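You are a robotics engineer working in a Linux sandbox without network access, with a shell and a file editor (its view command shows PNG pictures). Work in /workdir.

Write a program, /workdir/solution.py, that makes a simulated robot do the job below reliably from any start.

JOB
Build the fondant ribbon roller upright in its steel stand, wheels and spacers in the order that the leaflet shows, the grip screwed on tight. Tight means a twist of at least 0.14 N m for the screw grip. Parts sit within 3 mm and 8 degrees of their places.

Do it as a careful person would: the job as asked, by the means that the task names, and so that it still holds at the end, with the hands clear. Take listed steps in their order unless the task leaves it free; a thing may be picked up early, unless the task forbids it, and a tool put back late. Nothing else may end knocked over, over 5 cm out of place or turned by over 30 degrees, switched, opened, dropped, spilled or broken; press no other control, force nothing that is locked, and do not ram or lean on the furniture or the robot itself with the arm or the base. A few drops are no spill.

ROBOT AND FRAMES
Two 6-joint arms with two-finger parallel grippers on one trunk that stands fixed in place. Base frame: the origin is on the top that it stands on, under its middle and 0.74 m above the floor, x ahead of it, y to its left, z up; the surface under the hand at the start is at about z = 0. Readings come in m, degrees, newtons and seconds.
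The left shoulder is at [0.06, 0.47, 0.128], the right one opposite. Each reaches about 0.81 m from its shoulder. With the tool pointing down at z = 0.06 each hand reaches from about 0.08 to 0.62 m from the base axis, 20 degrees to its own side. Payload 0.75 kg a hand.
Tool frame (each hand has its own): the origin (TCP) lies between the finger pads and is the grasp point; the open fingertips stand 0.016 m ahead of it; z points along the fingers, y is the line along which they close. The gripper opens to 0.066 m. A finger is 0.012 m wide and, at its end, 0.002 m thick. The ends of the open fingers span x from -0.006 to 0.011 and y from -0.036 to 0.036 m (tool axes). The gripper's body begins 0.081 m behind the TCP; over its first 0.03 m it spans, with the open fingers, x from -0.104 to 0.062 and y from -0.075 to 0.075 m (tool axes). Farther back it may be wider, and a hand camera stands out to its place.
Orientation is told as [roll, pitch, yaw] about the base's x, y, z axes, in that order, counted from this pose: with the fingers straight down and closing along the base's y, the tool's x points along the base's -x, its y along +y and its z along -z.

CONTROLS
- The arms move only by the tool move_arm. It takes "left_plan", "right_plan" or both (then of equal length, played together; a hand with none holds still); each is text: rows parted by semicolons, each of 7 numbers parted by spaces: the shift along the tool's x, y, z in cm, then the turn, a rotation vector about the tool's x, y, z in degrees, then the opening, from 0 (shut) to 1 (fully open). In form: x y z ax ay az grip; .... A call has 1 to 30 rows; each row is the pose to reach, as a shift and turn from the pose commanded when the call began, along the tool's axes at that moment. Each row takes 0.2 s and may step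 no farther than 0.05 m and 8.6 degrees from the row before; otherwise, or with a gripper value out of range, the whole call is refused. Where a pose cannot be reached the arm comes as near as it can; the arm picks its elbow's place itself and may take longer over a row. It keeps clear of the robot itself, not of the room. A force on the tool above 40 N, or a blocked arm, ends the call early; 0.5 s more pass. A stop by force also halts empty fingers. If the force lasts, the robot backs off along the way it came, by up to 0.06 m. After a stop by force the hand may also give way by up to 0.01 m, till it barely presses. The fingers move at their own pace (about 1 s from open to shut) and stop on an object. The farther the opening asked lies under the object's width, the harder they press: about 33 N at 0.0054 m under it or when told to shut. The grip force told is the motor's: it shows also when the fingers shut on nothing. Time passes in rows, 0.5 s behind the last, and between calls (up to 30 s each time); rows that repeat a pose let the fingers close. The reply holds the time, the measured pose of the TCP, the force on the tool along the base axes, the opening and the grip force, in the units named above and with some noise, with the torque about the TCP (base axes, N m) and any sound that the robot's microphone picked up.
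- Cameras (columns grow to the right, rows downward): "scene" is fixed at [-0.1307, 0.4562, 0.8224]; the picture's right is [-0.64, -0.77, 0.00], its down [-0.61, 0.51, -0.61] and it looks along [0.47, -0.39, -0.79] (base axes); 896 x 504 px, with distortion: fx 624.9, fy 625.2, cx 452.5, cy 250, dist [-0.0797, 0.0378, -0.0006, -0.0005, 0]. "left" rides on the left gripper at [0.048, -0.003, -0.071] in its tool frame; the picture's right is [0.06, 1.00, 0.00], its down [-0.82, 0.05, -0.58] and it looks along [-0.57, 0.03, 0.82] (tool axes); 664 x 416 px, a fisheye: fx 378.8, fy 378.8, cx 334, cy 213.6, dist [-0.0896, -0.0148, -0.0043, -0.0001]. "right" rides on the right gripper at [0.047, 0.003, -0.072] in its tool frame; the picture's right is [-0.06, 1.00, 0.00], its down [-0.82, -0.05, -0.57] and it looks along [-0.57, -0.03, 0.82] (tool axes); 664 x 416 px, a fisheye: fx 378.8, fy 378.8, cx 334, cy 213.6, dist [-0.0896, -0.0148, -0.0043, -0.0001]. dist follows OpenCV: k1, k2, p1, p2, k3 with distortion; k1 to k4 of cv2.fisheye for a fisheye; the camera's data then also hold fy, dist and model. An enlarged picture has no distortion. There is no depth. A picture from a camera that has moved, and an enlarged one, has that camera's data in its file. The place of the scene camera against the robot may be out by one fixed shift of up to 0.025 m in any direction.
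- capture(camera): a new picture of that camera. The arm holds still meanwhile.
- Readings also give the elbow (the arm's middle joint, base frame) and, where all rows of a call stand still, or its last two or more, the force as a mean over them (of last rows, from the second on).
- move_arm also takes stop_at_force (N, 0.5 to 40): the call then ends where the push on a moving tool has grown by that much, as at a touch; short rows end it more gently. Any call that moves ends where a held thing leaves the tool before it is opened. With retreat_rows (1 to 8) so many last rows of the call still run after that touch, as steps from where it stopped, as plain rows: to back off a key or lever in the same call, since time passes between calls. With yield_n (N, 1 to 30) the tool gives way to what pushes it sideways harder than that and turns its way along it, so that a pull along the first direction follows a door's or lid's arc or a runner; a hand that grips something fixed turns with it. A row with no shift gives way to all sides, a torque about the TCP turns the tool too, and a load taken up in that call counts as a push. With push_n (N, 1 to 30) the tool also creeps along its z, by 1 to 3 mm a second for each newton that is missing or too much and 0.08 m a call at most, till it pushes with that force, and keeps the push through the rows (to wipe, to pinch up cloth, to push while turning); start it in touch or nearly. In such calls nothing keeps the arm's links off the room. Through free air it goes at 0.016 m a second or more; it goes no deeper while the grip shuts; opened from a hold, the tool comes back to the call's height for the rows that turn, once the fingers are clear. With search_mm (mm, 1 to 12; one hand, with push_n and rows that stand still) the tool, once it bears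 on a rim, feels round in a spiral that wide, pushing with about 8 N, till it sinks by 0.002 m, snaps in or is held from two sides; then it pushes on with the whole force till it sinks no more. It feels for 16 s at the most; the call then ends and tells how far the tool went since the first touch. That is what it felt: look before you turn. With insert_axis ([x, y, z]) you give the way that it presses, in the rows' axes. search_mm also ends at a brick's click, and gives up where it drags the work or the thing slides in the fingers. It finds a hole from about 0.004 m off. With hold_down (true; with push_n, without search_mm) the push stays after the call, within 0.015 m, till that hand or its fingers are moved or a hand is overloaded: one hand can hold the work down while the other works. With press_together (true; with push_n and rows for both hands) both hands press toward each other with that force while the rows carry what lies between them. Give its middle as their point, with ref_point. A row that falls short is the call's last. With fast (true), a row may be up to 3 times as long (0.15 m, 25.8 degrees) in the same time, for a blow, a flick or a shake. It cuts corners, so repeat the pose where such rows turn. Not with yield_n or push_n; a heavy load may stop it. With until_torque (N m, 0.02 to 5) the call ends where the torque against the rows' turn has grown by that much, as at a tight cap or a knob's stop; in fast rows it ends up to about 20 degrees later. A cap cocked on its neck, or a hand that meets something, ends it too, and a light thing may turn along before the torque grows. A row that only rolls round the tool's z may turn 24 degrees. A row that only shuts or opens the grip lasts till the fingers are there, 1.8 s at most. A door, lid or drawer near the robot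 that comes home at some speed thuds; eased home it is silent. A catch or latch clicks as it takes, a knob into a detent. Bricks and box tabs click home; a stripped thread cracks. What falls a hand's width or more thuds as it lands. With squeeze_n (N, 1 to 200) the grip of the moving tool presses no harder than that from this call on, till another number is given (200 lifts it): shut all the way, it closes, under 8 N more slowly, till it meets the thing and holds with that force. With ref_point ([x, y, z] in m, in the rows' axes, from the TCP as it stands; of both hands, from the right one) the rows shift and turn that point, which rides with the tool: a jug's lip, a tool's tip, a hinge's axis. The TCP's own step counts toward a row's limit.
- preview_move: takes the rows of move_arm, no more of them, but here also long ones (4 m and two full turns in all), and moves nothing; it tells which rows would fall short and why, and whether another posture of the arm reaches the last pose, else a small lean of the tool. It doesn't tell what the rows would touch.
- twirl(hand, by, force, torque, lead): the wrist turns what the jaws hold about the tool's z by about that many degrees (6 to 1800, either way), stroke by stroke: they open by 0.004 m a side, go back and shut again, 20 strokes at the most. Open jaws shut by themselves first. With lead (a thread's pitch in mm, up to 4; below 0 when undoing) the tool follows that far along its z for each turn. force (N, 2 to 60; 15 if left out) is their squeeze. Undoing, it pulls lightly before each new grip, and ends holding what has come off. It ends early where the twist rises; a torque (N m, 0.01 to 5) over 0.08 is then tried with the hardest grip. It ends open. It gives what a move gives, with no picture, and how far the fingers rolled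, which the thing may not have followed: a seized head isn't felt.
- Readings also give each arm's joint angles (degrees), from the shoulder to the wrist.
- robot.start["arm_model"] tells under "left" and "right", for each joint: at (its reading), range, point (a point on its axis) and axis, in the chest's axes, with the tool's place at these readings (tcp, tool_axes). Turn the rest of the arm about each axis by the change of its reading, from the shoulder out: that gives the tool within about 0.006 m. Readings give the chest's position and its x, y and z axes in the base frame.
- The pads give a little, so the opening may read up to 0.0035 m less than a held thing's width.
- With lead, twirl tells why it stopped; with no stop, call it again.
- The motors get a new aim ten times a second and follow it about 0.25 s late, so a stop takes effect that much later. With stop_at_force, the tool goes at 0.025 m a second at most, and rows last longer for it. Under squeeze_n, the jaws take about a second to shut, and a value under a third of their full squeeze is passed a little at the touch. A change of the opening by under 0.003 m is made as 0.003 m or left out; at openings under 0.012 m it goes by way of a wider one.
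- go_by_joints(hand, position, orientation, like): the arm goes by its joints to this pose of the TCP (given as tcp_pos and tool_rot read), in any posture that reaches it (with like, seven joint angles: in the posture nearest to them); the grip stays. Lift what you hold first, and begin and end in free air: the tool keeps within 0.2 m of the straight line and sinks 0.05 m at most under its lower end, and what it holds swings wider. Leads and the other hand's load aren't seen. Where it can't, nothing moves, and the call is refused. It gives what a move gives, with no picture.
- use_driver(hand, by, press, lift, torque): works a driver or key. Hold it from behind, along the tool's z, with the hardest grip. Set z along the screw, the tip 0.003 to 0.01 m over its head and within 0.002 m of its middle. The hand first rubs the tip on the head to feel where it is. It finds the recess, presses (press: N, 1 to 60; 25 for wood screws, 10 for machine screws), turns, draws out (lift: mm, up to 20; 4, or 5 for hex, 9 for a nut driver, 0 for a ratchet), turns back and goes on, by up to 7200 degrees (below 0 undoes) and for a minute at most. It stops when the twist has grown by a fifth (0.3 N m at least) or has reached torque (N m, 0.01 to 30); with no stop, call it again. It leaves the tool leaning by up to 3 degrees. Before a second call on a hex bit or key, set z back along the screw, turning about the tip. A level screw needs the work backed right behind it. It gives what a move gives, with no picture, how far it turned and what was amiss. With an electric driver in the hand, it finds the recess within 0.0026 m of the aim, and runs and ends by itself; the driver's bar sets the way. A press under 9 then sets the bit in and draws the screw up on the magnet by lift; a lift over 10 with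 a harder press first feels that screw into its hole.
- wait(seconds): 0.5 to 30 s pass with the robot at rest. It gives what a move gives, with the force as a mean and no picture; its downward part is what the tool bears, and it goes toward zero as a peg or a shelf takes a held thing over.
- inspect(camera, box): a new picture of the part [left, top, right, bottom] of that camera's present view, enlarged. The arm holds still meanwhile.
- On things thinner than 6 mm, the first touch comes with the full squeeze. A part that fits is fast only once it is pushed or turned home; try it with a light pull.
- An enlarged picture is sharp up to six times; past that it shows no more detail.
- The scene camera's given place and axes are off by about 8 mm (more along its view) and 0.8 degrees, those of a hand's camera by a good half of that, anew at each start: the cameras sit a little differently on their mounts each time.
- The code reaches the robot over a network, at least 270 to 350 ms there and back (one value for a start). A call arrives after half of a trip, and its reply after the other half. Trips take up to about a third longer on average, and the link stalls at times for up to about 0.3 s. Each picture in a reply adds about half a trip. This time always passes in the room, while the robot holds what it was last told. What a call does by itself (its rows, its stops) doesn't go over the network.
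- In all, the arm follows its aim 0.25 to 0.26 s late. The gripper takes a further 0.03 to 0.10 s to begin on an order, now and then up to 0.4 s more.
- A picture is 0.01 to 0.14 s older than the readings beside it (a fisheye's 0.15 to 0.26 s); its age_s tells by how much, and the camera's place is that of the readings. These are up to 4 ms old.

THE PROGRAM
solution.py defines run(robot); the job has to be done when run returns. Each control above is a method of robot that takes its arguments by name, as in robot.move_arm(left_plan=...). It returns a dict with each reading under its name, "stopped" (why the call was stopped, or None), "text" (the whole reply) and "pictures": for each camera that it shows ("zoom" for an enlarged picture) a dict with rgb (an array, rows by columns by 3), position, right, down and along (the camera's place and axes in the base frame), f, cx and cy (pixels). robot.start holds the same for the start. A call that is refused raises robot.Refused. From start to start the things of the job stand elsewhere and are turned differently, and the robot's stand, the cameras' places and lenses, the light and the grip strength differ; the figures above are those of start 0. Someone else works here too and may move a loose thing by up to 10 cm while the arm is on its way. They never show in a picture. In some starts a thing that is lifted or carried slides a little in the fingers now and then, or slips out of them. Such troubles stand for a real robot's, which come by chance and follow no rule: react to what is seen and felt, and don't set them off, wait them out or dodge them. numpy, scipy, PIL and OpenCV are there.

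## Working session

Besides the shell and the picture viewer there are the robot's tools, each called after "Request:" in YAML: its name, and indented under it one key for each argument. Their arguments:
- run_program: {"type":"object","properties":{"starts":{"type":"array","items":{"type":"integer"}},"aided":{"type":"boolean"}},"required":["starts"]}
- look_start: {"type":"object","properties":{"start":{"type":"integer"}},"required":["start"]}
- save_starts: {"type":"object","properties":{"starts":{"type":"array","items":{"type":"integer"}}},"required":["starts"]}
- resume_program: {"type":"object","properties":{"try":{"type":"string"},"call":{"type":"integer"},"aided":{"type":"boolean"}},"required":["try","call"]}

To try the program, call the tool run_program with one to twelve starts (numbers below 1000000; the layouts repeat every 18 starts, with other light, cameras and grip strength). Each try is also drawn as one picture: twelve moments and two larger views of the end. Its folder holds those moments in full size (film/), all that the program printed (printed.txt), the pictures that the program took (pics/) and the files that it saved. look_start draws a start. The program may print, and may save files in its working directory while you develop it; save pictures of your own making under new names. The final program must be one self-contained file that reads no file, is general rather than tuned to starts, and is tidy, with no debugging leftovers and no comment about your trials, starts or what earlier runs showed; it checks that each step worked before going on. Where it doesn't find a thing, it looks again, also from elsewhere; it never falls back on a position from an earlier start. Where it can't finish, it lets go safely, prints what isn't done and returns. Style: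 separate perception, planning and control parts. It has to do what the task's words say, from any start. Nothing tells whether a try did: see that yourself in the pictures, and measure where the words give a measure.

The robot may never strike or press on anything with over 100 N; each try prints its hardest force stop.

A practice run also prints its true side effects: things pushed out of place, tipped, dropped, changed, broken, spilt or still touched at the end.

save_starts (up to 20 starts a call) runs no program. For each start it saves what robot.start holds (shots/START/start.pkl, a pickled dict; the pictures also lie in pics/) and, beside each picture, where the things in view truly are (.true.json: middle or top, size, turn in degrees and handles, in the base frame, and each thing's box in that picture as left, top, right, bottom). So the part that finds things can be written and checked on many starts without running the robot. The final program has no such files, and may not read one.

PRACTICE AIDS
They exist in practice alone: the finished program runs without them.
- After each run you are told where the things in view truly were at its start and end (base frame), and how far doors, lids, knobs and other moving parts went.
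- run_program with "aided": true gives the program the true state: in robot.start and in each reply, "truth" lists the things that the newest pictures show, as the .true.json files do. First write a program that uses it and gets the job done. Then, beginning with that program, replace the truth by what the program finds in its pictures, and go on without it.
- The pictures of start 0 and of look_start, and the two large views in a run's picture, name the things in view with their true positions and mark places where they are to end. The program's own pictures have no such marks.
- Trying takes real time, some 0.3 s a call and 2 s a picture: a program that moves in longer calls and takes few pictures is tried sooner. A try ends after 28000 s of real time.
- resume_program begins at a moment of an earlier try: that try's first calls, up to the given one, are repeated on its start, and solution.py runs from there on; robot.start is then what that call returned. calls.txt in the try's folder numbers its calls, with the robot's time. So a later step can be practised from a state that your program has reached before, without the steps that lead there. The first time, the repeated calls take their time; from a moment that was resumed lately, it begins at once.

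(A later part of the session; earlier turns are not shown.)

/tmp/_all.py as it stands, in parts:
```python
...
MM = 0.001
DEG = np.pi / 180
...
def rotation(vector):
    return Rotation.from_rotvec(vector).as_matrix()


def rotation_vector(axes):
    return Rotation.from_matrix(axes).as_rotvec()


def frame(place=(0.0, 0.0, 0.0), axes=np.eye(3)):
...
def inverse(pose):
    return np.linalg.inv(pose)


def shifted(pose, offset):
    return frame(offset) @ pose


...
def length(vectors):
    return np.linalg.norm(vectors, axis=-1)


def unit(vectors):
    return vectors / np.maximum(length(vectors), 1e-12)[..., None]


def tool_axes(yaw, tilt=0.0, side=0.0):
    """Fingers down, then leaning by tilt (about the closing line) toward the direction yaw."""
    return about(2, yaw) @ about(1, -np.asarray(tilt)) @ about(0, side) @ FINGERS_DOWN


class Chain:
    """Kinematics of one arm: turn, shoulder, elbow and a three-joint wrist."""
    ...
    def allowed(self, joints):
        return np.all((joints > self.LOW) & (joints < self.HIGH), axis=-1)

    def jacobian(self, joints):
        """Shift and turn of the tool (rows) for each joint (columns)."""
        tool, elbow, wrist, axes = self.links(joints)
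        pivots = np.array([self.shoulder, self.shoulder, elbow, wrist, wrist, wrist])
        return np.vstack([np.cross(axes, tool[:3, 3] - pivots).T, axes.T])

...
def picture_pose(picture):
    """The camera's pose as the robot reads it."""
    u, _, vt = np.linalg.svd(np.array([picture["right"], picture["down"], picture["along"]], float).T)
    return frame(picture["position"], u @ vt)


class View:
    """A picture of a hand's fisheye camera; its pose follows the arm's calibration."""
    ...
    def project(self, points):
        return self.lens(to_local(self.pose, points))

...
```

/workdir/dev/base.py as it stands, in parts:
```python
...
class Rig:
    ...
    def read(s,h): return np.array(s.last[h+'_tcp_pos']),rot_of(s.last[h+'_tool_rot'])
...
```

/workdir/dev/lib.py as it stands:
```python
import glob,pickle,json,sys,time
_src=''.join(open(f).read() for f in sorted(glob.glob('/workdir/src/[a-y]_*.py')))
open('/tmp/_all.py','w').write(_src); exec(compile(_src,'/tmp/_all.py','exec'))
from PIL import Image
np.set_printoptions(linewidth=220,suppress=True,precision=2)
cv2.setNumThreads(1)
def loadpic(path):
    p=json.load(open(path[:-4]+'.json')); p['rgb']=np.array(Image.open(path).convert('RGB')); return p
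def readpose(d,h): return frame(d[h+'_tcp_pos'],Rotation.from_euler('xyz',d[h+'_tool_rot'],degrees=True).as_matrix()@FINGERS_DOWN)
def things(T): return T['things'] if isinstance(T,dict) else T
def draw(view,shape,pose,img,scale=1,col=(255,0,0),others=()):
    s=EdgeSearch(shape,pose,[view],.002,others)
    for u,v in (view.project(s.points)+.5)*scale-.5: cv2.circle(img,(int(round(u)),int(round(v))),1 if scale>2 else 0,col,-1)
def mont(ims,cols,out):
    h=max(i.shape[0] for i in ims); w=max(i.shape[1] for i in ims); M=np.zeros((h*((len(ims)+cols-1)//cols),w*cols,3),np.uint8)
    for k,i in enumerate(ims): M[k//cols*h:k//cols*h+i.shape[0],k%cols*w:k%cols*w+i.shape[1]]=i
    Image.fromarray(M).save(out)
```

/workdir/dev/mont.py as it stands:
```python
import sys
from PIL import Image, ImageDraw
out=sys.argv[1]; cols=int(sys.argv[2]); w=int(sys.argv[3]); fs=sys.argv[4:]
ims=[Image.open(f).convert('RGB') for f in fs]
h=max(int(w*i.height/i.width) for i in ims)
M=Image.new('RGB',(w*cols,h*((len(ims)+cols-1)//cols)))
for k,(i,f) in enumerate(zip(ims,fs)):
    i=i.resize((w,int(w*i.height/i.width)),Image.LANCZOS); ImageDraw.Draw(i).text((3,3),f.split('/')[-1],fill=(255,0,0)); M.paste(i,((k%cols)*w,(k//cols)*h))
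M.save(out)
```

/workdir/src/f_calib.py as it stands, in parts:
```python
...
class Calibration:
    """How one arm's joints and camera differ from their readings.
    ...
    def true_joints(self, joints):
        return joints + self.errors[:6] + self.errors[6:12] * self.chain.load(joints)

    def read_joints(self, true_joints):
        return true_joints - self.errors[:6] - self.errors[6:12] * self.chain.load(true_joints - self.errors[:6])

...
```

```bash
cd /workdir/src; cat > p_control.py <<'EOF'
# ----------------------------------------------------------------------------
# Control: soft joints with friction
# ----------------------------------------------------------------------------

FULL_GAP = 0.066


class Friction:
    """How far each joint's command has to lead its reading; learnt from every free move.

    The lead is a sum of: a constant, sag under load, friction, and friction that grows with load.
    """

    TYPICAL = np.array([[0, 0, 0.20, 0], [0, -0.19, 0.60, 0.07], [0, -0.10, 0.45, 0],
                        [0, -0.2, 0.12, 0.7], [0, 0, 0.22, 0], [0, 0, 0.23, 0]]) * DEG
    DOUBT = np.array([[0.02, 0, 0.06, 0], [0.1, 0.04, 0.15, 0.02], [0.1, 0.04, 0.15, 0],
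                      [0.02, 0.2, 0.06, 0.2], [0.02, 0.2, 0.06, 0], [0.02, 0, 0.06, 0]]) * DEG
    NOISE = 0.15 * DEG

    def __init__(self, chain):
        self.chain = chain
        self.weights = self.TYPICAL.copy()
        self.doubt = np.array([np.diag(row**2) for row in self.DOUBT])

    def terms(self, joints, heading):
        load = self.chain.load(joints)
        return np.stack([np.ones(6), load, heading, heading * np.abs(load)], 1)

    def lead(self, joints, heading):
        return np.sum(self.terms(joints, heading) * self.weights, 1)

    def learn(self, joints, heading, lead, moved):
        terms = self.terms(joints, heading)
        surprise = lead - self.lead(joints, heading)
        for k in np.flatnonzero(moved & (np.abs(surprise) < 5 * self.NOISE)):
            spread = self.doubt[k] @ terms[k]
            gain = spread / (terms[k] @ spread + self.NOISE**2)
            self.weights[k] += gain * surprise[k]
            self.doubt[k] -= np.outer(gain, spread)


class Arm:
    """One arm. Poses and joint angles that go in and out are true ones, not readings."""

    ROW_SHIFT, ROW_TURN = 0.048, 8.3 * DEG

    def __init__(self, robot, side):
        self.robot, self.side, self.reply = robot, side, robot.start
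        self.outward = 1 if side == "left" else -1
        self.chain = Chain(np.add(robot.start["chest position"], robot.start["arm_model"][side]["point"][1]))
        mount = inverse(self.read_pose()) @ picture_pose(robot.start["pictures"][side])
        self.calibration = Calibration(self.chain, mount)
        self.friction = Friction(self.chain)
        self.heading = np.zeros(6)
        self.command = self.readings() + self.friction.lead(self.readings(), self.heading)
        self.opening = 1.0

    def read_pose(self):
        turn = Rotation.from_euler("xyz", self.reply[self.side + "_tool_rot"], degrees=True)
        return frame(self.reply[self.side + "_tcp_pos"], turn.as_matrix() @ FINGERS_DOWN)

    def readings(self):
        return self.chain.joints(self.read_pose())

    def joints(self):
        return self.calibration.true_joints(self.readings())

    def pose(self):
        return self.chain.pose(self.joints())

    def gap(self):
        return self.reply[self.side + "_finger_gap"]

    def look(self):
        return View(self.robot.capture(camera=self.side)["pictures"][self.side], self.calibration, self.gap())

    def synchronise(self):
        """Makes the robot's commanded pose known again, by commanding the place where the arm is."""
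        self.heading = np.zeros(6)
        self.command = self.readings() + self.friction.lead(self.readings(), self.heading)
        pose = self.chain.pose(self.command)
        angles = Rotation.from_matrix(pose[:3, :3] @ FINGERS_DOWN).as_euler("xyz", degrees=True)
        self.reply = self.robot.go_by_joints(hand=self.side, position=pose[:3, 3].tolist(), orientation=angles.tolist(),
                                             like=list(self.reply[self.side + "_joint angles"]))

    def send(self, commands, **options):
        """Plays joint commands as rows, adding rows where a step would be too long."""
        rows = [self.command]
        for command in commands:
            step = inverse(self.chain.pose(rows[-1])) @ self.chain.pose(command)
            count = int(max(length(step[:3, 3]) / self.ROW_SHIFT, length(rotation_vector(step[:3, :3])) / self.ROW_TURN)) + 1
            rows += list(np.linspace(rows[-1], command, count + 1)[1:])
        for chunk in np.array_split(np.array(rows[1:]), (len(rows) - 2) // 30 + 1):
            steps = inverse(self.chain.pose(self.command)) @ self.chain.pose(chunk)
            numbers = np.c_[steps[:, :3, 3] * 100, rotation_vector(steps[:, :3, :3]) / DEG, [self.opening] * len(chunk)]
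            plan = "; ".join(" ".join(f"{number:.4f}" for number in row) for row in numbers)
            self.reply = self.robot.move_arm(**{self.side + "_plan": plan}, **options)
            self.command = chunk[-1]
            if self.reply["stopped"]:
                break
        return self.reply["stopped"]

    def follow(self, path, **options):
        """Runs along a path of joint angles, each command leading by what friction and sag will take."""
        held, commands, run = self.readings(), [], np.zeros(6)
        for joints in self.calibration.read_joints(np.asarray(path)):
            moving = np.abs(joints - held) > 0.08 * DEG
            heading = np.where(moving, np.sign(joints - held), self.heading)
            run = np.where(heading == self.heading, run, 0) + moving * np.abs(joints - held)
            self.heading, held = heading, np.where(moving, joints, held)
            commands.append(held + self.friction.lead(held, heading))
        stopped = self.send(commands + commands[-1:], **options)
        if not stopped and not options:
            self.friction.learn(self.readings(), self.heading, self.command - self.readings(), run > DEG)
        return stopped


EOF
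cat > m_paths.py <<'EOF'
# ----------------------------------------------------------------------------
# Planning: paths
# ----------------------------------------------------------------------------


def eased(count):
    """Shares of a way that start and end gently."""
    shares = np.arange(1, count + 1) / count
    return 0.35 * shares + 0.65 * (1 - np.cos(np.pi * shares)) / 2


def straight(chain, start, end, step):
    """Joint angles for a straight move of the tool, about step a row."""
    turn = rotation_vector(end[:3, :3] @ start[:3, :3].T)
    shares = eased(int(max(length(end[:3, 3] - start[:3, 3]), 0.3 * length(turn)) / step) + 1)[:, None]
    return chain.joints(frame(start[:3, 3] + shares * (end[:3, 3] - start[:3, 3]), rotation(shares * turn) @ start[:3, :3]))


def sweep(chain, corners, step=0.028):
    """Joint angles for a move through the given joint angles, with the tool going about step a row."""
    fine = np.vstack([np.linspace(a, b, 12) for a, b in zip(corners, corners[1:])])
    poses = chain.pose(fine)
    steps = inverse(poses[:-1]) @ poses[1:]
    way = np.r_[0, np.cumsum(np.maximum(length(steps[:, :3, 3]), 0.3 * length(rotation_vector(steps[:, :3, :3]))))]
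    wanted = eased(int(way[-1] / step) + 2) * way[-1]
    return np.stack([np.interp(wanted, way, joint) for joint in fine.T], 1)


EOF
cd ../dev; cat > dbg.py <<'EOF'
import pickle as _pk, time as _tm
class Logged:
    def __init__(s,r): s._r=r; s.start=r.start; s.Refused=r.Refused; s.log=[('start',{},s.strip(r.start))]; s.t=0
    def strip(s,r):
        d={k:v for k,v in r.items() if k!='pictures'}
        d['pictures']={c:{k:v for k,v in p.items() if k!='rgb'} for c,p in r.get('pictures',{}).items()}
        return d
    def note(s,tag,**kw): s.log.append(('note',dict(tag=tag,**kw),{'pictures':{}}))
    def save(s): _pk.dump(s.log,open('log.pkl','wb'))
    def __getattr__(s,name):
        def f(**kw):
            t=_tm.time(); r=getattr(s._r,name)(**kw); d=s.strip(r); d['real']=_tm.time()-t; s.t=d.get('t',s.t); s.log.append((name,kw,d)); return r
        return f
EOF
cat > e4.py <<'EOF'
STATIONS=[[0.03, 0.21, -81, -16, -11], [-0.02, -0.1, -82, -16, 18], [0.0, -0.09, -110, 7, 4], [0.12, 0.11, -102, 20, -14], [0.01, 0.1, 10, 4, -7],  [0.0, -0.15, 41, -28, -1]]
SIGHT=np.array([-np.sin(27*DEG),0,np.cos(27*DEG)])
def run(robot):
    cv2.setNumThreads(1)
    robot=Logged(robot)
    try: probe(robot)
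    finally: robot.save()
def probe(robot):
    T=robot.start['truth']; T=T['things'] if isinstance(T,dict) else T
    F=np.mean([t['centre'] for t in T if t['name'] in [k.name for k in RINGS]],0); F[2]=.02
    arms=[Arm(robot,h) for h in ('left','right')]
    def note(a,tag,**kw): robot.note(tag,side=a.side,cmd=a.command.copy(),heading=a.heading.copy(),read=a.readings(),**kw)
    def go(a,q):
        s=a.follow(sweep(a.chain,[a.joints(),q])); note(a,'sweep',want=q)
        if s: print(s)
    def park(a): go(a,a.chain.joints(frame([.26,.5*a.outward,.30],tool_axes(0))))
    for a in arms:
        a.synchronise(); note(a,'sync'); park(a)
    for a in arms:
        o=a.outward
        for dx,dy,yaw,tilt,side in STATIONS:
            R=tool_axes(o*yaw*DEG,tilt*DEG,o*side*DEG); d=R@SIGHT
            p=F+[dx,o*dy,0]-d*(0.33/max(-d[2],.6))-R@a.calibration.mount[:3,3]; p[2]=max(p[2],.245); p[0]=min(p[0],.42)
            for k in range(30):
                q=a.chain.joints(np.array([frame(p+R[:,1]*s,R) for s in (-.022,.022)]))
                if a.chain.allowed(q).all() and (q[:,2]>30*DEG).all() and np.hypot(*p[:2])>.2: break
                p[:2]+=unit(np.array([.25,.42*o])-p[:2])*.012
            else: continue
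            for x in q: go(a,x); robot.capture(camera=a.side)
        rng=np.random.default_rng(int(F[0]*1e5))
        for rep in range(3):
            while True:
                E=frame([rng.uniform(.28,.36),o*rng.uniform(.0,.13),.235],tool_axes(o*rng.uniform(-100,20)*DEG,rng.uniform(0,20)*DEG))
                H=shifted(E,UP*.035-E[:3,0]*[.027,.027,0]); q=a.chain.joints(np.array([E,H]))
                if a.chain.allowed(q).all(): break
            go(a,q[1]); a.follow(straight(a.chain,a.pose(),E,.008)); note(a,'fine',want=q[0],mode=rep)
            for it in range(3):
                e=q[0]-a.readings()
                if rep==1:
                    J=a.chain.jacobian(q[0]); e=np.zeros(6); e[3:5]=np.linalg.lstsq(J[:2,3:5],(E-a.pose())[:2,3],rcond=None)[0]
                big=np.abs(e)*[.5,.5,.3,.2,.2,.03]>.0003; h=np.where(big,np.sign(e),a.heading); r=a.readings()
                c=np.where(h==a.heading,a.command+big*e,r+e+a.friction.lead(r,h*.85)); a.heading=h; a.send([c,c]); note(a,'settle',want=q[0],mode=rep,it=it)
            if rep==2: a.reply=robot.wait(seconds=3); note(a,'wait',want=q[0])
            a.follow(straight(a.chain,a.pose(),shifted(a.pose(),-UP*.012),.004)); note(a,'down',want=q[0],mode=rep)
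        park(a)
    if not EXTRA: return
    l,r=arms
    go(l,l.chain.joints(frame([.3,.36,.30],tool_axes(-90*DEG,55*DEG)))); 
    for yaw,tilt in ((0,0),(45,0),(90,0),(135,0),(180,0),(90,80)):
        q=r.chain.joints(frame([.3,-.02,.27] if tilt==0 else [.3,.05,.33],tool_axes(yaw*DEG,tilt*DEG)))
        if not np.isfinite(q).all(): print('no',yaw); continue
        go(r,q); robot.capture(camera='left'); note(r,'gripper')
    park(r)
    go(l,l.chain.joints(frame([.2,.3,.30],tool_axes(-120*DEG,-20*DEG)))); 
    for g in (1,.75,.5,.25,.1):
        l.opening=g; l.send([l.command]*3); robot.capture(camera='left')
    l.opening=1; l.send([l.command]*3)
    def get(n): return np.array([t['centre'] for t in T if t['name']==n][0])
    for tag,tgt,h in (('stand',np.array([.3,.12,.04]),.21),('spindle',get('roller spindle')*[1,1,0]+UP*.06,.21),('grip',get('screw grip'),.21)):
        for yaw,tilt in ((-130,-10),(-60,-25),(-60,15),(10,0)):
            R=tool_axes(yaw*DEG,tilt*DEG); d=R@SIGHT; p=tgt-d*((h+.07-tgt[2])/-d[2])-R@l.calibration.mount[:3,3]; p[2]=max(p[2],.2); q=l.chain.joints(frame(p,R))
            if not l.chain.allowed(q): continue
            go(l,q); v=l.look(); u=v.project(tgt); s=75
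            robot.inspect(camera='left',box=[int(u[0]-s),int(max(0,u[1]-s)),int(u[0]+s),int(u[1]+s)]); note(l,tag)
EOF
cat ../src/[a-y]_*.py dbg.py e4.py > ../solution.py; echo "EXTRA=True" >> ../solution.py
```

```text
(no output)
```

Request:
run_program:
  starts: [27]
  aided: true

```text
start 27: the program ran to its end; ended at 257 s after 141 calls; force stops 0; side effects: none; picture: runs/007_start27/film.png
truly, at the start (base frame, m): roller spindle middle [0.365, 0.149, 0.077], turned -97.0 degrees; washer middle [0.291, 0.012, 0.022], turned -79.0 degrees; edge wheel middle [0.303, 0.259, 0.023], turned -89.0 degrees; narrow spacer middle [0.174, -0.075, 0.023], turned -79.0 degrees; stitch wheel middle [0.212, 0.342, 0.023], turned -89.0 degrees; medium spacer middle [0.227, -0.001, 0.025], turned -79.0 degrees; stitch wheel middle [0.392, 0.344, 0.023], turned -89.0 degrees; narrow spacer middle [0.239, -0.062, 0.023], turned -79.0 degrees; edge wheel middle [0.213, 0.258, 0.023], turned -89.0 degrees; wide spacer middle [0.304, -0.049, 0.03], turned -79.0 degrees; wavy wheel middle [0.302, 0.343, 0.023], turned -89.0 degrees; washer middle [0.162, -0.014, 0.022], turned -79.0 degrees; screw grip middle [0.123, 0.11, 0.015], turned -129.0 degrees; pinstriped tier middle [0.308, -0.49, 0.054], turned -90.0 degrees; cake leaflet middle [0.582, -0.32, 0.133], turned -90.0 degrees; long dowel straw middle [0.246, -0.297, 0.067], turned 90.0 degrees
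truly, at the end (base frame, m): roller spindle middle [0.365, 0.149, 0.077], turned -97.0 degrees; washer middle [0.291, 0.012, 0.022], turned -79.0 degrees; edge wheel middle [0.303, 0.259, 0.023], turned -89.0 degrees; narrow spacer middle [0.174, -0.075, 0.023], turned -79.0 degrees; stitch wheel middle [0.212, 0.342, 0.023], turned -89.0 degrees; medium spacer middle [0.227, -0.001, 0.025], turned -79.0 degrees; stitch wheel middle [0.392, 0.344, 0.023], turned -89.0 degrees; narrow spacer middle [0.239, -0.062, 0.023], turned -79.0 degrees; edge wheel middle [0.213, 0.258, 0.023], turned -89.0 degrees; wide spacer middle [0.304, -0.049, 0.03], turned -79.0 degrees; wavy wheel middle [0.302, 0.343, 0.023], turned -89.0 degrees; washer middle [0.162, -0.014, 0.022], turned -79.0 degrees; screw grip middle [0.123, 0.11, 0.015], turned -129.0 degrees; pinstriped tier middle [0.308, -0.49, 0.054], turned -90.0 degrees; long dowel straw middle [0.246, -0.297, 0.067], turned 90.0 degrees; long dowel straw middle [0.2, -0.297, 0.067], turned 90.0 degrees
no 0
no 45
no 90
no 135
no 180
```

```bash
cd /workdir/dev; cat > sv.py <<'EOF'
exec(open('lib.py').read())
D=[]
for run in sys.argv[1:]:
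    L=pickle.load(open(run+'/log.pkl','rb'))
    for n,kw,d in L:
        if n=='go_by_joints': print(d['t'],d['stopped'],d['real'])
        if n=='note' and 'want' in kw:
            C=Chain([.06,.47*(1 if kw['side']=='left' else -1),.128]); e=(C.pose(kw['read'])-C.pose(kw['want']))[:3,3]/MM
            if kw['tag']!='sweep': print(kw['side'][0],kw['tag'],kw.get('mode'),e,(kw['read']-kw['want'])/DEG,'lead',(kw['cmd']-kw['read'])/DEG)
            else: D.append(e)
print(np.std(D,0),np.abs(D).max(0))
EOF
python sv.py ../runs/007_start27
```

```text
0.9 None 1.1368029117584229
5.3 None 1.1478497982025146
l fine 0 [-0.63 -1.49 -0.9 ] [-0.17  0.23 -0.16 -0.01  0.03 -0.36] lead [-0.02 -2.34  0.06  0.12 -0.25  0.18]
l settle 0 [-0.03 -0.59  0.  ] [-0.07  0.1  -0.15  0.04  0.06 -0.44] lead [ 0.22 -2.44  0.21  0.07 -0.28  0.26]
l settle 0 [-0.13  1.21  0.6 ] [ 0.07 -0.21  0.18  0.03  0.03 -0.31] lead [ 0.15 -2.23  0.02  0.08 -0.25  0.13]
l settle 0 [-0.63 -0.39  1.3 ] [-0.18 -0.26  0.16  0.2  -0.25 -0.26] lead [ 0.03 -0.06 -0.81 -0.09  0.02  0.07]
l down 0 [ -0.63  -1.09 -10.1 ] [-0.25 -0.42  2.57  0.24 -2.6  -0.32] lead [-0.11 -2.22  0.11  0.12 -0.27 -0.19]
l fine 1 [ 0.13 -0.03 -1.  ] [-0.02  0.28 -0.3   0.09  0.37  0.15] lead [-0.15 -2.62  0.23  0.1  -0.62 -0.31]
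l settle 1 [ 0.03 -0.03 -1.1 ] [ 0.    0.23 -0.2  -0.01  0.28  0.19] lead [-0.18 -2.57  0.13  0.2  -0.53 -0.34]
l settle 1 [-0.07  0.07 -1.  ] [-0.    0.2  -0.18 -0.01  0.28  0.18] lead [-0.17 -2.54  0.11  0.19 -0.53 -0.34]
l settle 1 [-0.17  0.17 -0.8 ] [-0.01  0.18 -0.18 -0.01  0.31  0.18] lead [-0.16 -2.51  0.11  0.19 -0.56 -0.34]
l down 1 [ -0.17  -0.63 -11.8 ] [-0.03 -0.01  2.25  0.03 -2.03 -0.19] lead [-0.15 -2.49  0.26  0.15 -0.37 -0.12]
l fine 2 [-0.12  0.04 -0.2 ] [-0.09 -0.04  0.12  0.2  -0.09 -0.25] lead [-0.09 -2.11 -0.12 -0.02 -0.2   0.08]
l settle 2 [-0.52  0.54 -0.1 ] [ 0.07 -0.07  0.07 -0.23  0.11 -0.09] lead [ 0.08 -0.23 -0.74  0.09  0.02 -0.09]
l settle 2 [-0.12 -0.86  1.4 ] [-0.15 -0.02 -0.18  0.2  -0.04 -0.28] lead [ 0.   -0.21 -0.57 -0.05 -0.21  0.1 ]
l settle 2 [-0.12 -0.36 -2.5 ] [ 0.04  0.05  0.39 -0.17 -0.41 -0.18] lead [ 0.11 -0.29 -0.46  0.02  0.16  0.01]
l wait None [-0.32 -0.16 -3.3 ] [ 0.05  0.05  0.52 -0.21 -0.46 -0.18] lead [ 0.1  -0.29 -0.59  0.06  0.21  0.01]
l down 2 [ -0.42  -0.66 -16.4 ] [ 0.17  0.07  2.98 -0.52 -2.98 -0.18] lead [ 0.06 -0.17 -0.15  0.13 -0.04 -0.4 ]
r fine 0 [0.07 0.99 0.6 ] [ 0.11  0.22 -0.43 -0.08  0.24 -0.12] lead [ 0.06 -2.39  0.36 -0.1  -0.52  0.36]
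r settle 0 [-0.73 -0.31 -0.4 ] [ 0.14 -0.1   0.22 -0.19 -0.04  0.12] lead [-0.27 -2.29  0.14  0.01 -0.48  0.12]
r settle 0 [1.57 1.09 0.  ] [-0.12 -0.15  0.25  0.1  -0.82  0.07] lead [-0.15 -0.1  -1.17  0.03  0.3   0.18]
r settle 0 [1.47 0.99 1.1 ] [-0.13  0.09 -0.32  0.13 -0.17  0.15] lead [ 0.26 -0.19 -0.85 -0.31  0.38  0.1 ]
r down 0 [  2.37   1.69 -10.5 ] [-0.11  0.08  1.93  0.   -2.45  0.15] lead [ 0.14 -2.41  0.34 -0.09 -0.4   0.34]
r fine 1 [ 0.43 -0.27  0.1 ] [-0.03 -0.1   0.16 -0.08 -0.16 -0.19] lead [ 0.19 -2.28 -0.15 -0.14 -0.16  0.44]
r settle 1 [-0.07 -0.17  0.2 ] [ 0.04 -0.12  0.17 -0.1  -0.14 -0.13] lead [ 0.13 -2.26 -0.16  0.31 -0.18  0.38]
r settle 1 [-0.17 -0.07  0.4 ] [ 0.02 -0.22  0.31 -0.03 -0.33 -0.24] lead [ 0.14 -2.16 -0.3   0.24  0.01  0.5 ]
r settle 1 [-0.27 -0.17  0.5 ] [ 0.03 -0.25  0.34 -0.03 -0.33 -0.24] lead [ 0.14 -2.13 -0.33  0.24  0.    0.49]
r down 1 [ -0.77  -0.37 -11.2 ] [ 0.04 -0.46  2.85 -0.01 -2.43  0.12] lead [ 0.15 -2.42  0.18 -0.4  -0.62  0.22]
r fine 2 [ 0.08 -0.14 -0.9 ] [ 0.03 -0.06  0.28 -0.13 -0.27  0.01] lead [ 0.13 -2.04 -0.27 -0.14 -0.07  0.25]
r settle 2 [-0.52  0.86  0.7 ] [ 0.06 -0.09  0.02  0.1  -0.21 -0.05] lead [ 0.1  -0.14 -0.91  0.02  0.36  0.31]
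r settle 2 [1.08 0.16 0.5 ] [-0.12  0.14 -0.29  0.04  0.12  0.16] lead [-0.02 -0.28 -0.6  -0.28  0.23  0.1 ]
r settle 2 [ 0.88  0.06 -0.9 ] [-0.02  0.07  0.1  -0.17 -0.2   0.15] lead [ 0.16 -2.02 -0.18 -0.07 -0.08  0.11]
r wait None [ 0.58 -0.24 -0.8 ] [ 0.01 -0.07  0.29 -0.22 -0.34  0.2 ] lead [ 0.13 -1.88 -0.37 -0.01  0.06  0.06]
r down 2 [  0.58   0.36 -12.  ] [-0.02 -0.13  2.53 -0.15 -2.68  0.43] lead [ 0.19 -2.04  0.1  -0.35 -0.26  0.29]
[0.72 0.67 0.83] [1.9  1.63 2.11]
```

```bash
cd /workdir/dev; cat >> lib.py <<'EOF'
class Run:
    def __init__(s,run):
        if not run.startswith('/'): run=glob.glob('/workdir/runs/'+run+'*')[0] if not '_' in run else '/workdir/runs/'+run
        s.dir=run; s.L=pickle.load(open(run+'/log.pkl','rb')); s.st=st=s.L[0][2]
        s.cal={h:Calibration(Chain([.06,.47*k,.128]),inverse(readpose(st,h))@picture_pose(st['pictures'][h])) for h,k in (('left',1),('right',-1))}
        fs=[f for f in sorted(glob.glob(run+'/pics/*.png'),key=lambda f:int(f.split('/')[-1].split('_')[0])) if '/000_' not in f]; s.pics=[]; last=st
        for i,(n,kw,d) in enumerate(s.L[1:]):
            if 'left_tcp_pos' in d: last=d
            if n in('capture','inspect'): s.pics.append(dict(f=fs.pop(0),side=kw['camera'],last=last,zoom=n=='inspect',i=i+1))
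        s.T=things(st.get('truth',[]))
    def view(s,k):
        p=s.pics[k]; pic=loadpic(p['f']); h=p['side']
        if p['zoom']: pic['dist']=[1/3,2/15,17/315,62/2835]
        return View(pic,s.cal[h],p['last'][h+'_finger_gap'])
    def true(s,name): return [t for t in s.T if t['name']==name]
EOF
cat > t3.py <<'EOF'
exec(open('lib.py').read())
R=Run('007'); print([(k,p['f'][-14:]) for k,p in enumerate(R.pics)])
EOF
python t3.py; cd ../runs/007_start27/pics; python /workdir/dev/mont.py /workdir/pics/m1.png 4 498 $(ls *_left.png *_right.png | sort | sed -n '3~2p' | head -13)
```

```text
[(0, 's/008_left.png'), (1, 's/010_left.png'), (2, 's/013_left.png'), (3, 's/015_left.png'), (4, 's/018_left.png'), (5, 's/020_left.png'), (6, 's/023_left.png'), (7, 's/025_left.png'), (8, 's/028_left.png'), (9, 's/030_left.png'), (10, 's/033_left.png'), (11, 's/035_left.png'), (12, '/064_right.png'), (13, '/067_right.png'), (14, '/069_right.png'), (15, '/071_right.png'), (16, '/074_right.png'), (17, '/076_right.png'), (18, '/079_right.png'), (19, '/081_right.png'), (20, '/084_right.png'), (21, '/087_right.png'), (22, '/089_right.png'), (23, '/092_right.png'), (24, 's/121_left.png'), (25, 's/126_left.png'), (26, 's/128_left.png'), (27, 's/130_left.png'), (28, 's/132_left.png'), (29, 's/135_left.png'), (30, 's/138_left.png'), (31, 's/139_zoom.png'), (32, 's/142_left.png'), (33, 's/143_zoom.png'), (34, 's/145_left.png'), (35, 's/146_zoom.png'), (36, 's/148_left.png'), (37, 's/149_zoom.png'), (38, 's/152_left.png'), (39, 's/153_zoom.png'), (40, 's/155_left.png'), (41, 's/156_zoom.png'), (42, 's/158_left.png'), (43, 's/159_zoom.png'), (44, 's/162_left.png'), (45, 's/163_zoom.png'), (46, 's/165_left.png'), (47, 's/166_zoom.png'), (48, 's/168_left.png'), (49, 's/169_zoom.png'), (50, 's/172_left.png'),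 (51, 's/173_zoom.png')]
```

View /workdir/pics/m1.png

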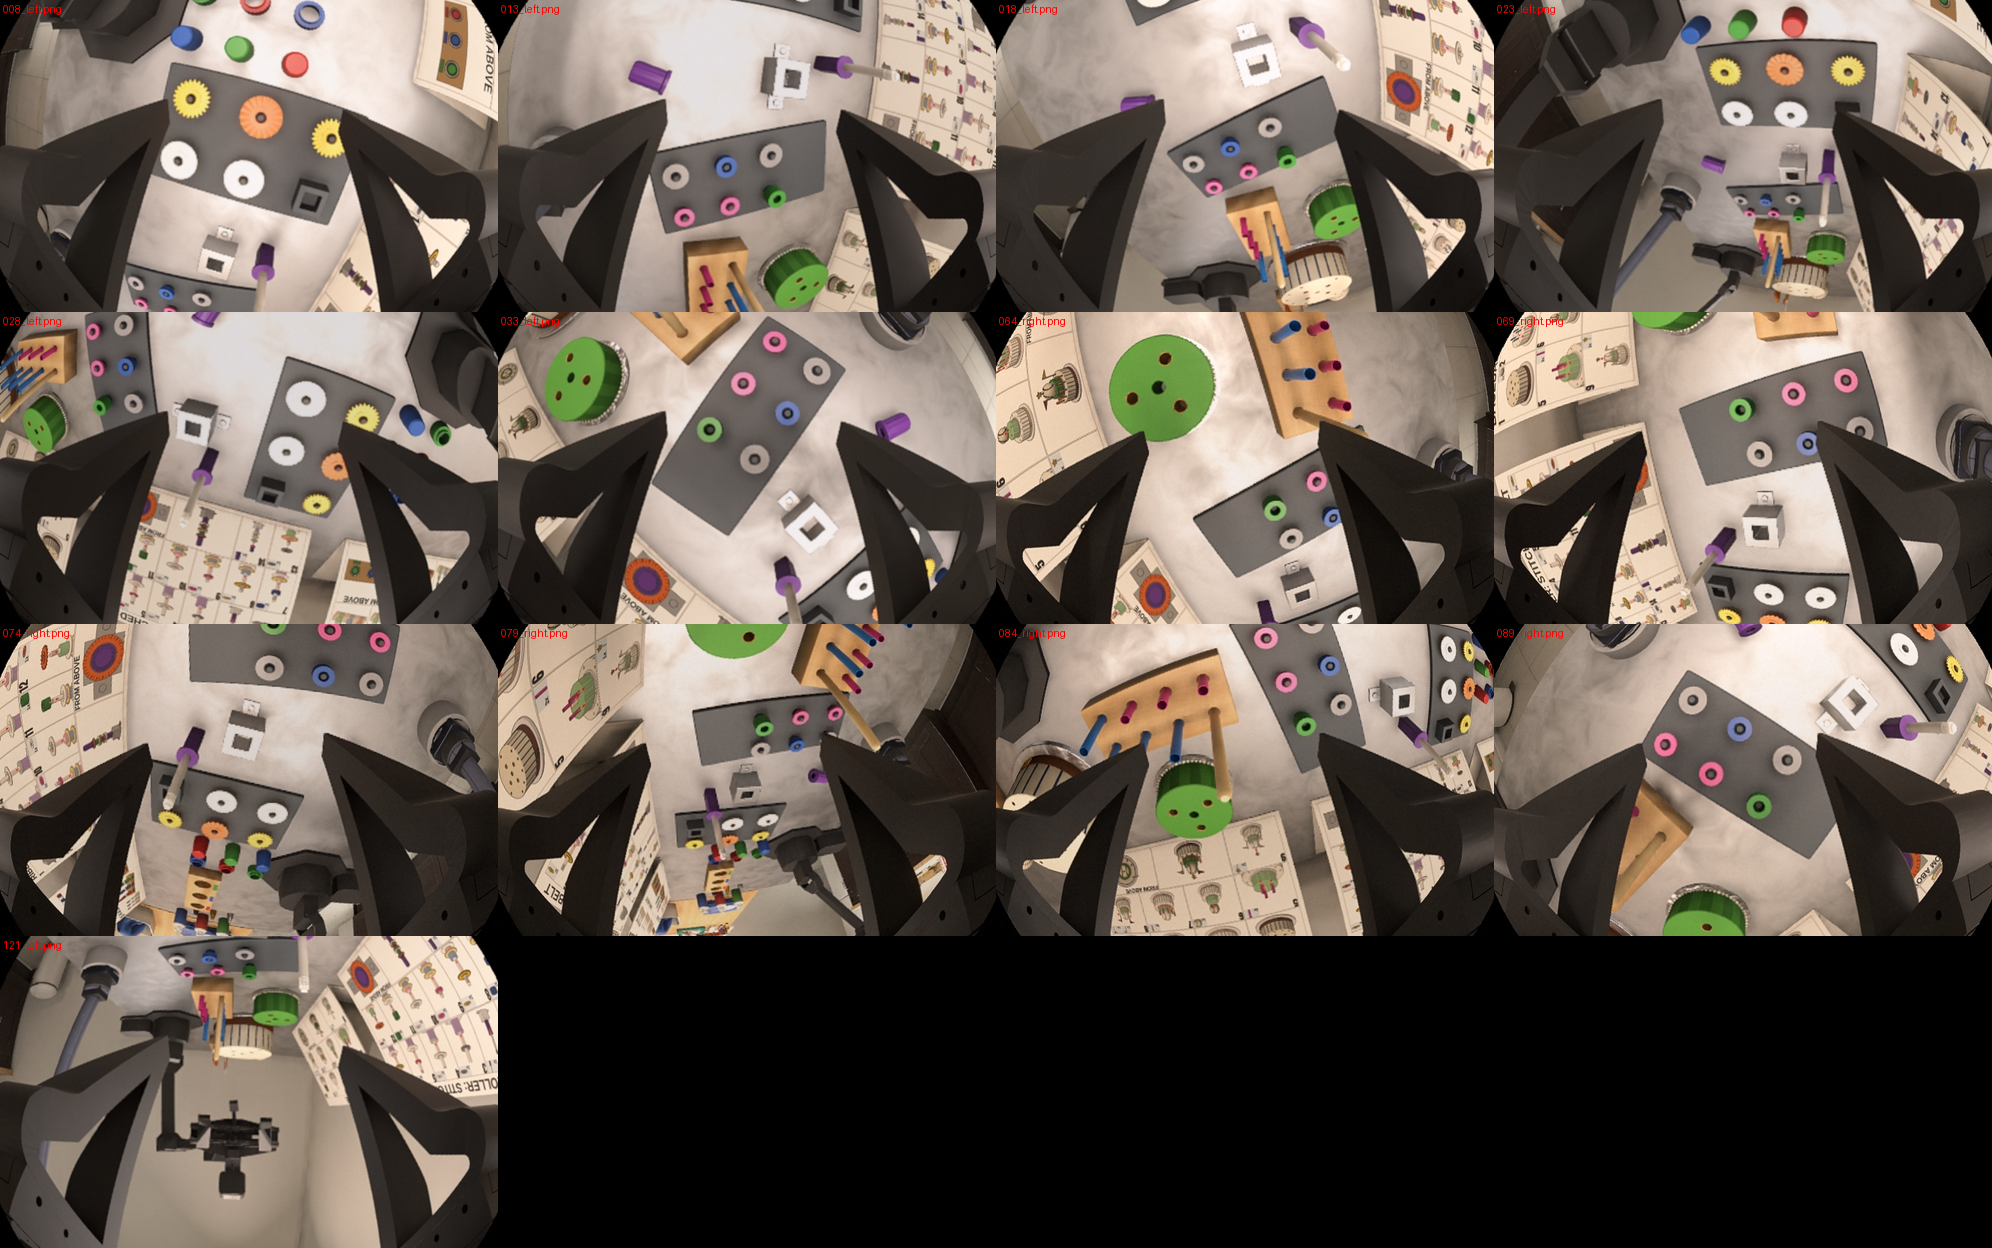

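```bash
cd /workdir/dev; python - <<'EOF'
s=open('e4.py').read()
a=s.index("        rng=np.random"); b=s.index("        park(a)\n    if not EXTRA")
s=s[:a]+s[b:]
s=s[:s.index("    if not EXTRA")]+'''    if not any(abs(t['centre'][0]-.365)+abs(t['centre'][1]-.149)<.003 for t in T if t['name']=='roller spindle'): return
    l,r=arms
    go(l,l.chain.joints(frame([.3,.16,.29],tool_axes(-90*DEG,52*DEG))))
    for yaw,tilt in ((0,0),(45,0),(90,0),(135,0),(180,0),(90,75)):
        q=r.chain.joints(frame([.3,-.15,.23] if tilt==0 else [.3,-.03,.33],tool_axes(yaw*DEG,tilt*DEG)))
        if not np.isfinite(q).all(): print('no',yaw); continue
        go(r,q); robot.inspect(camera='left',box=[194,66,474,346]); note(r,'gripper')
'''
open('e5.py','w').write(s)
EOF
cat ../src/[a-y]_*.py dbg.py e5.py > ../solution.py
```

```text
(no output)
```

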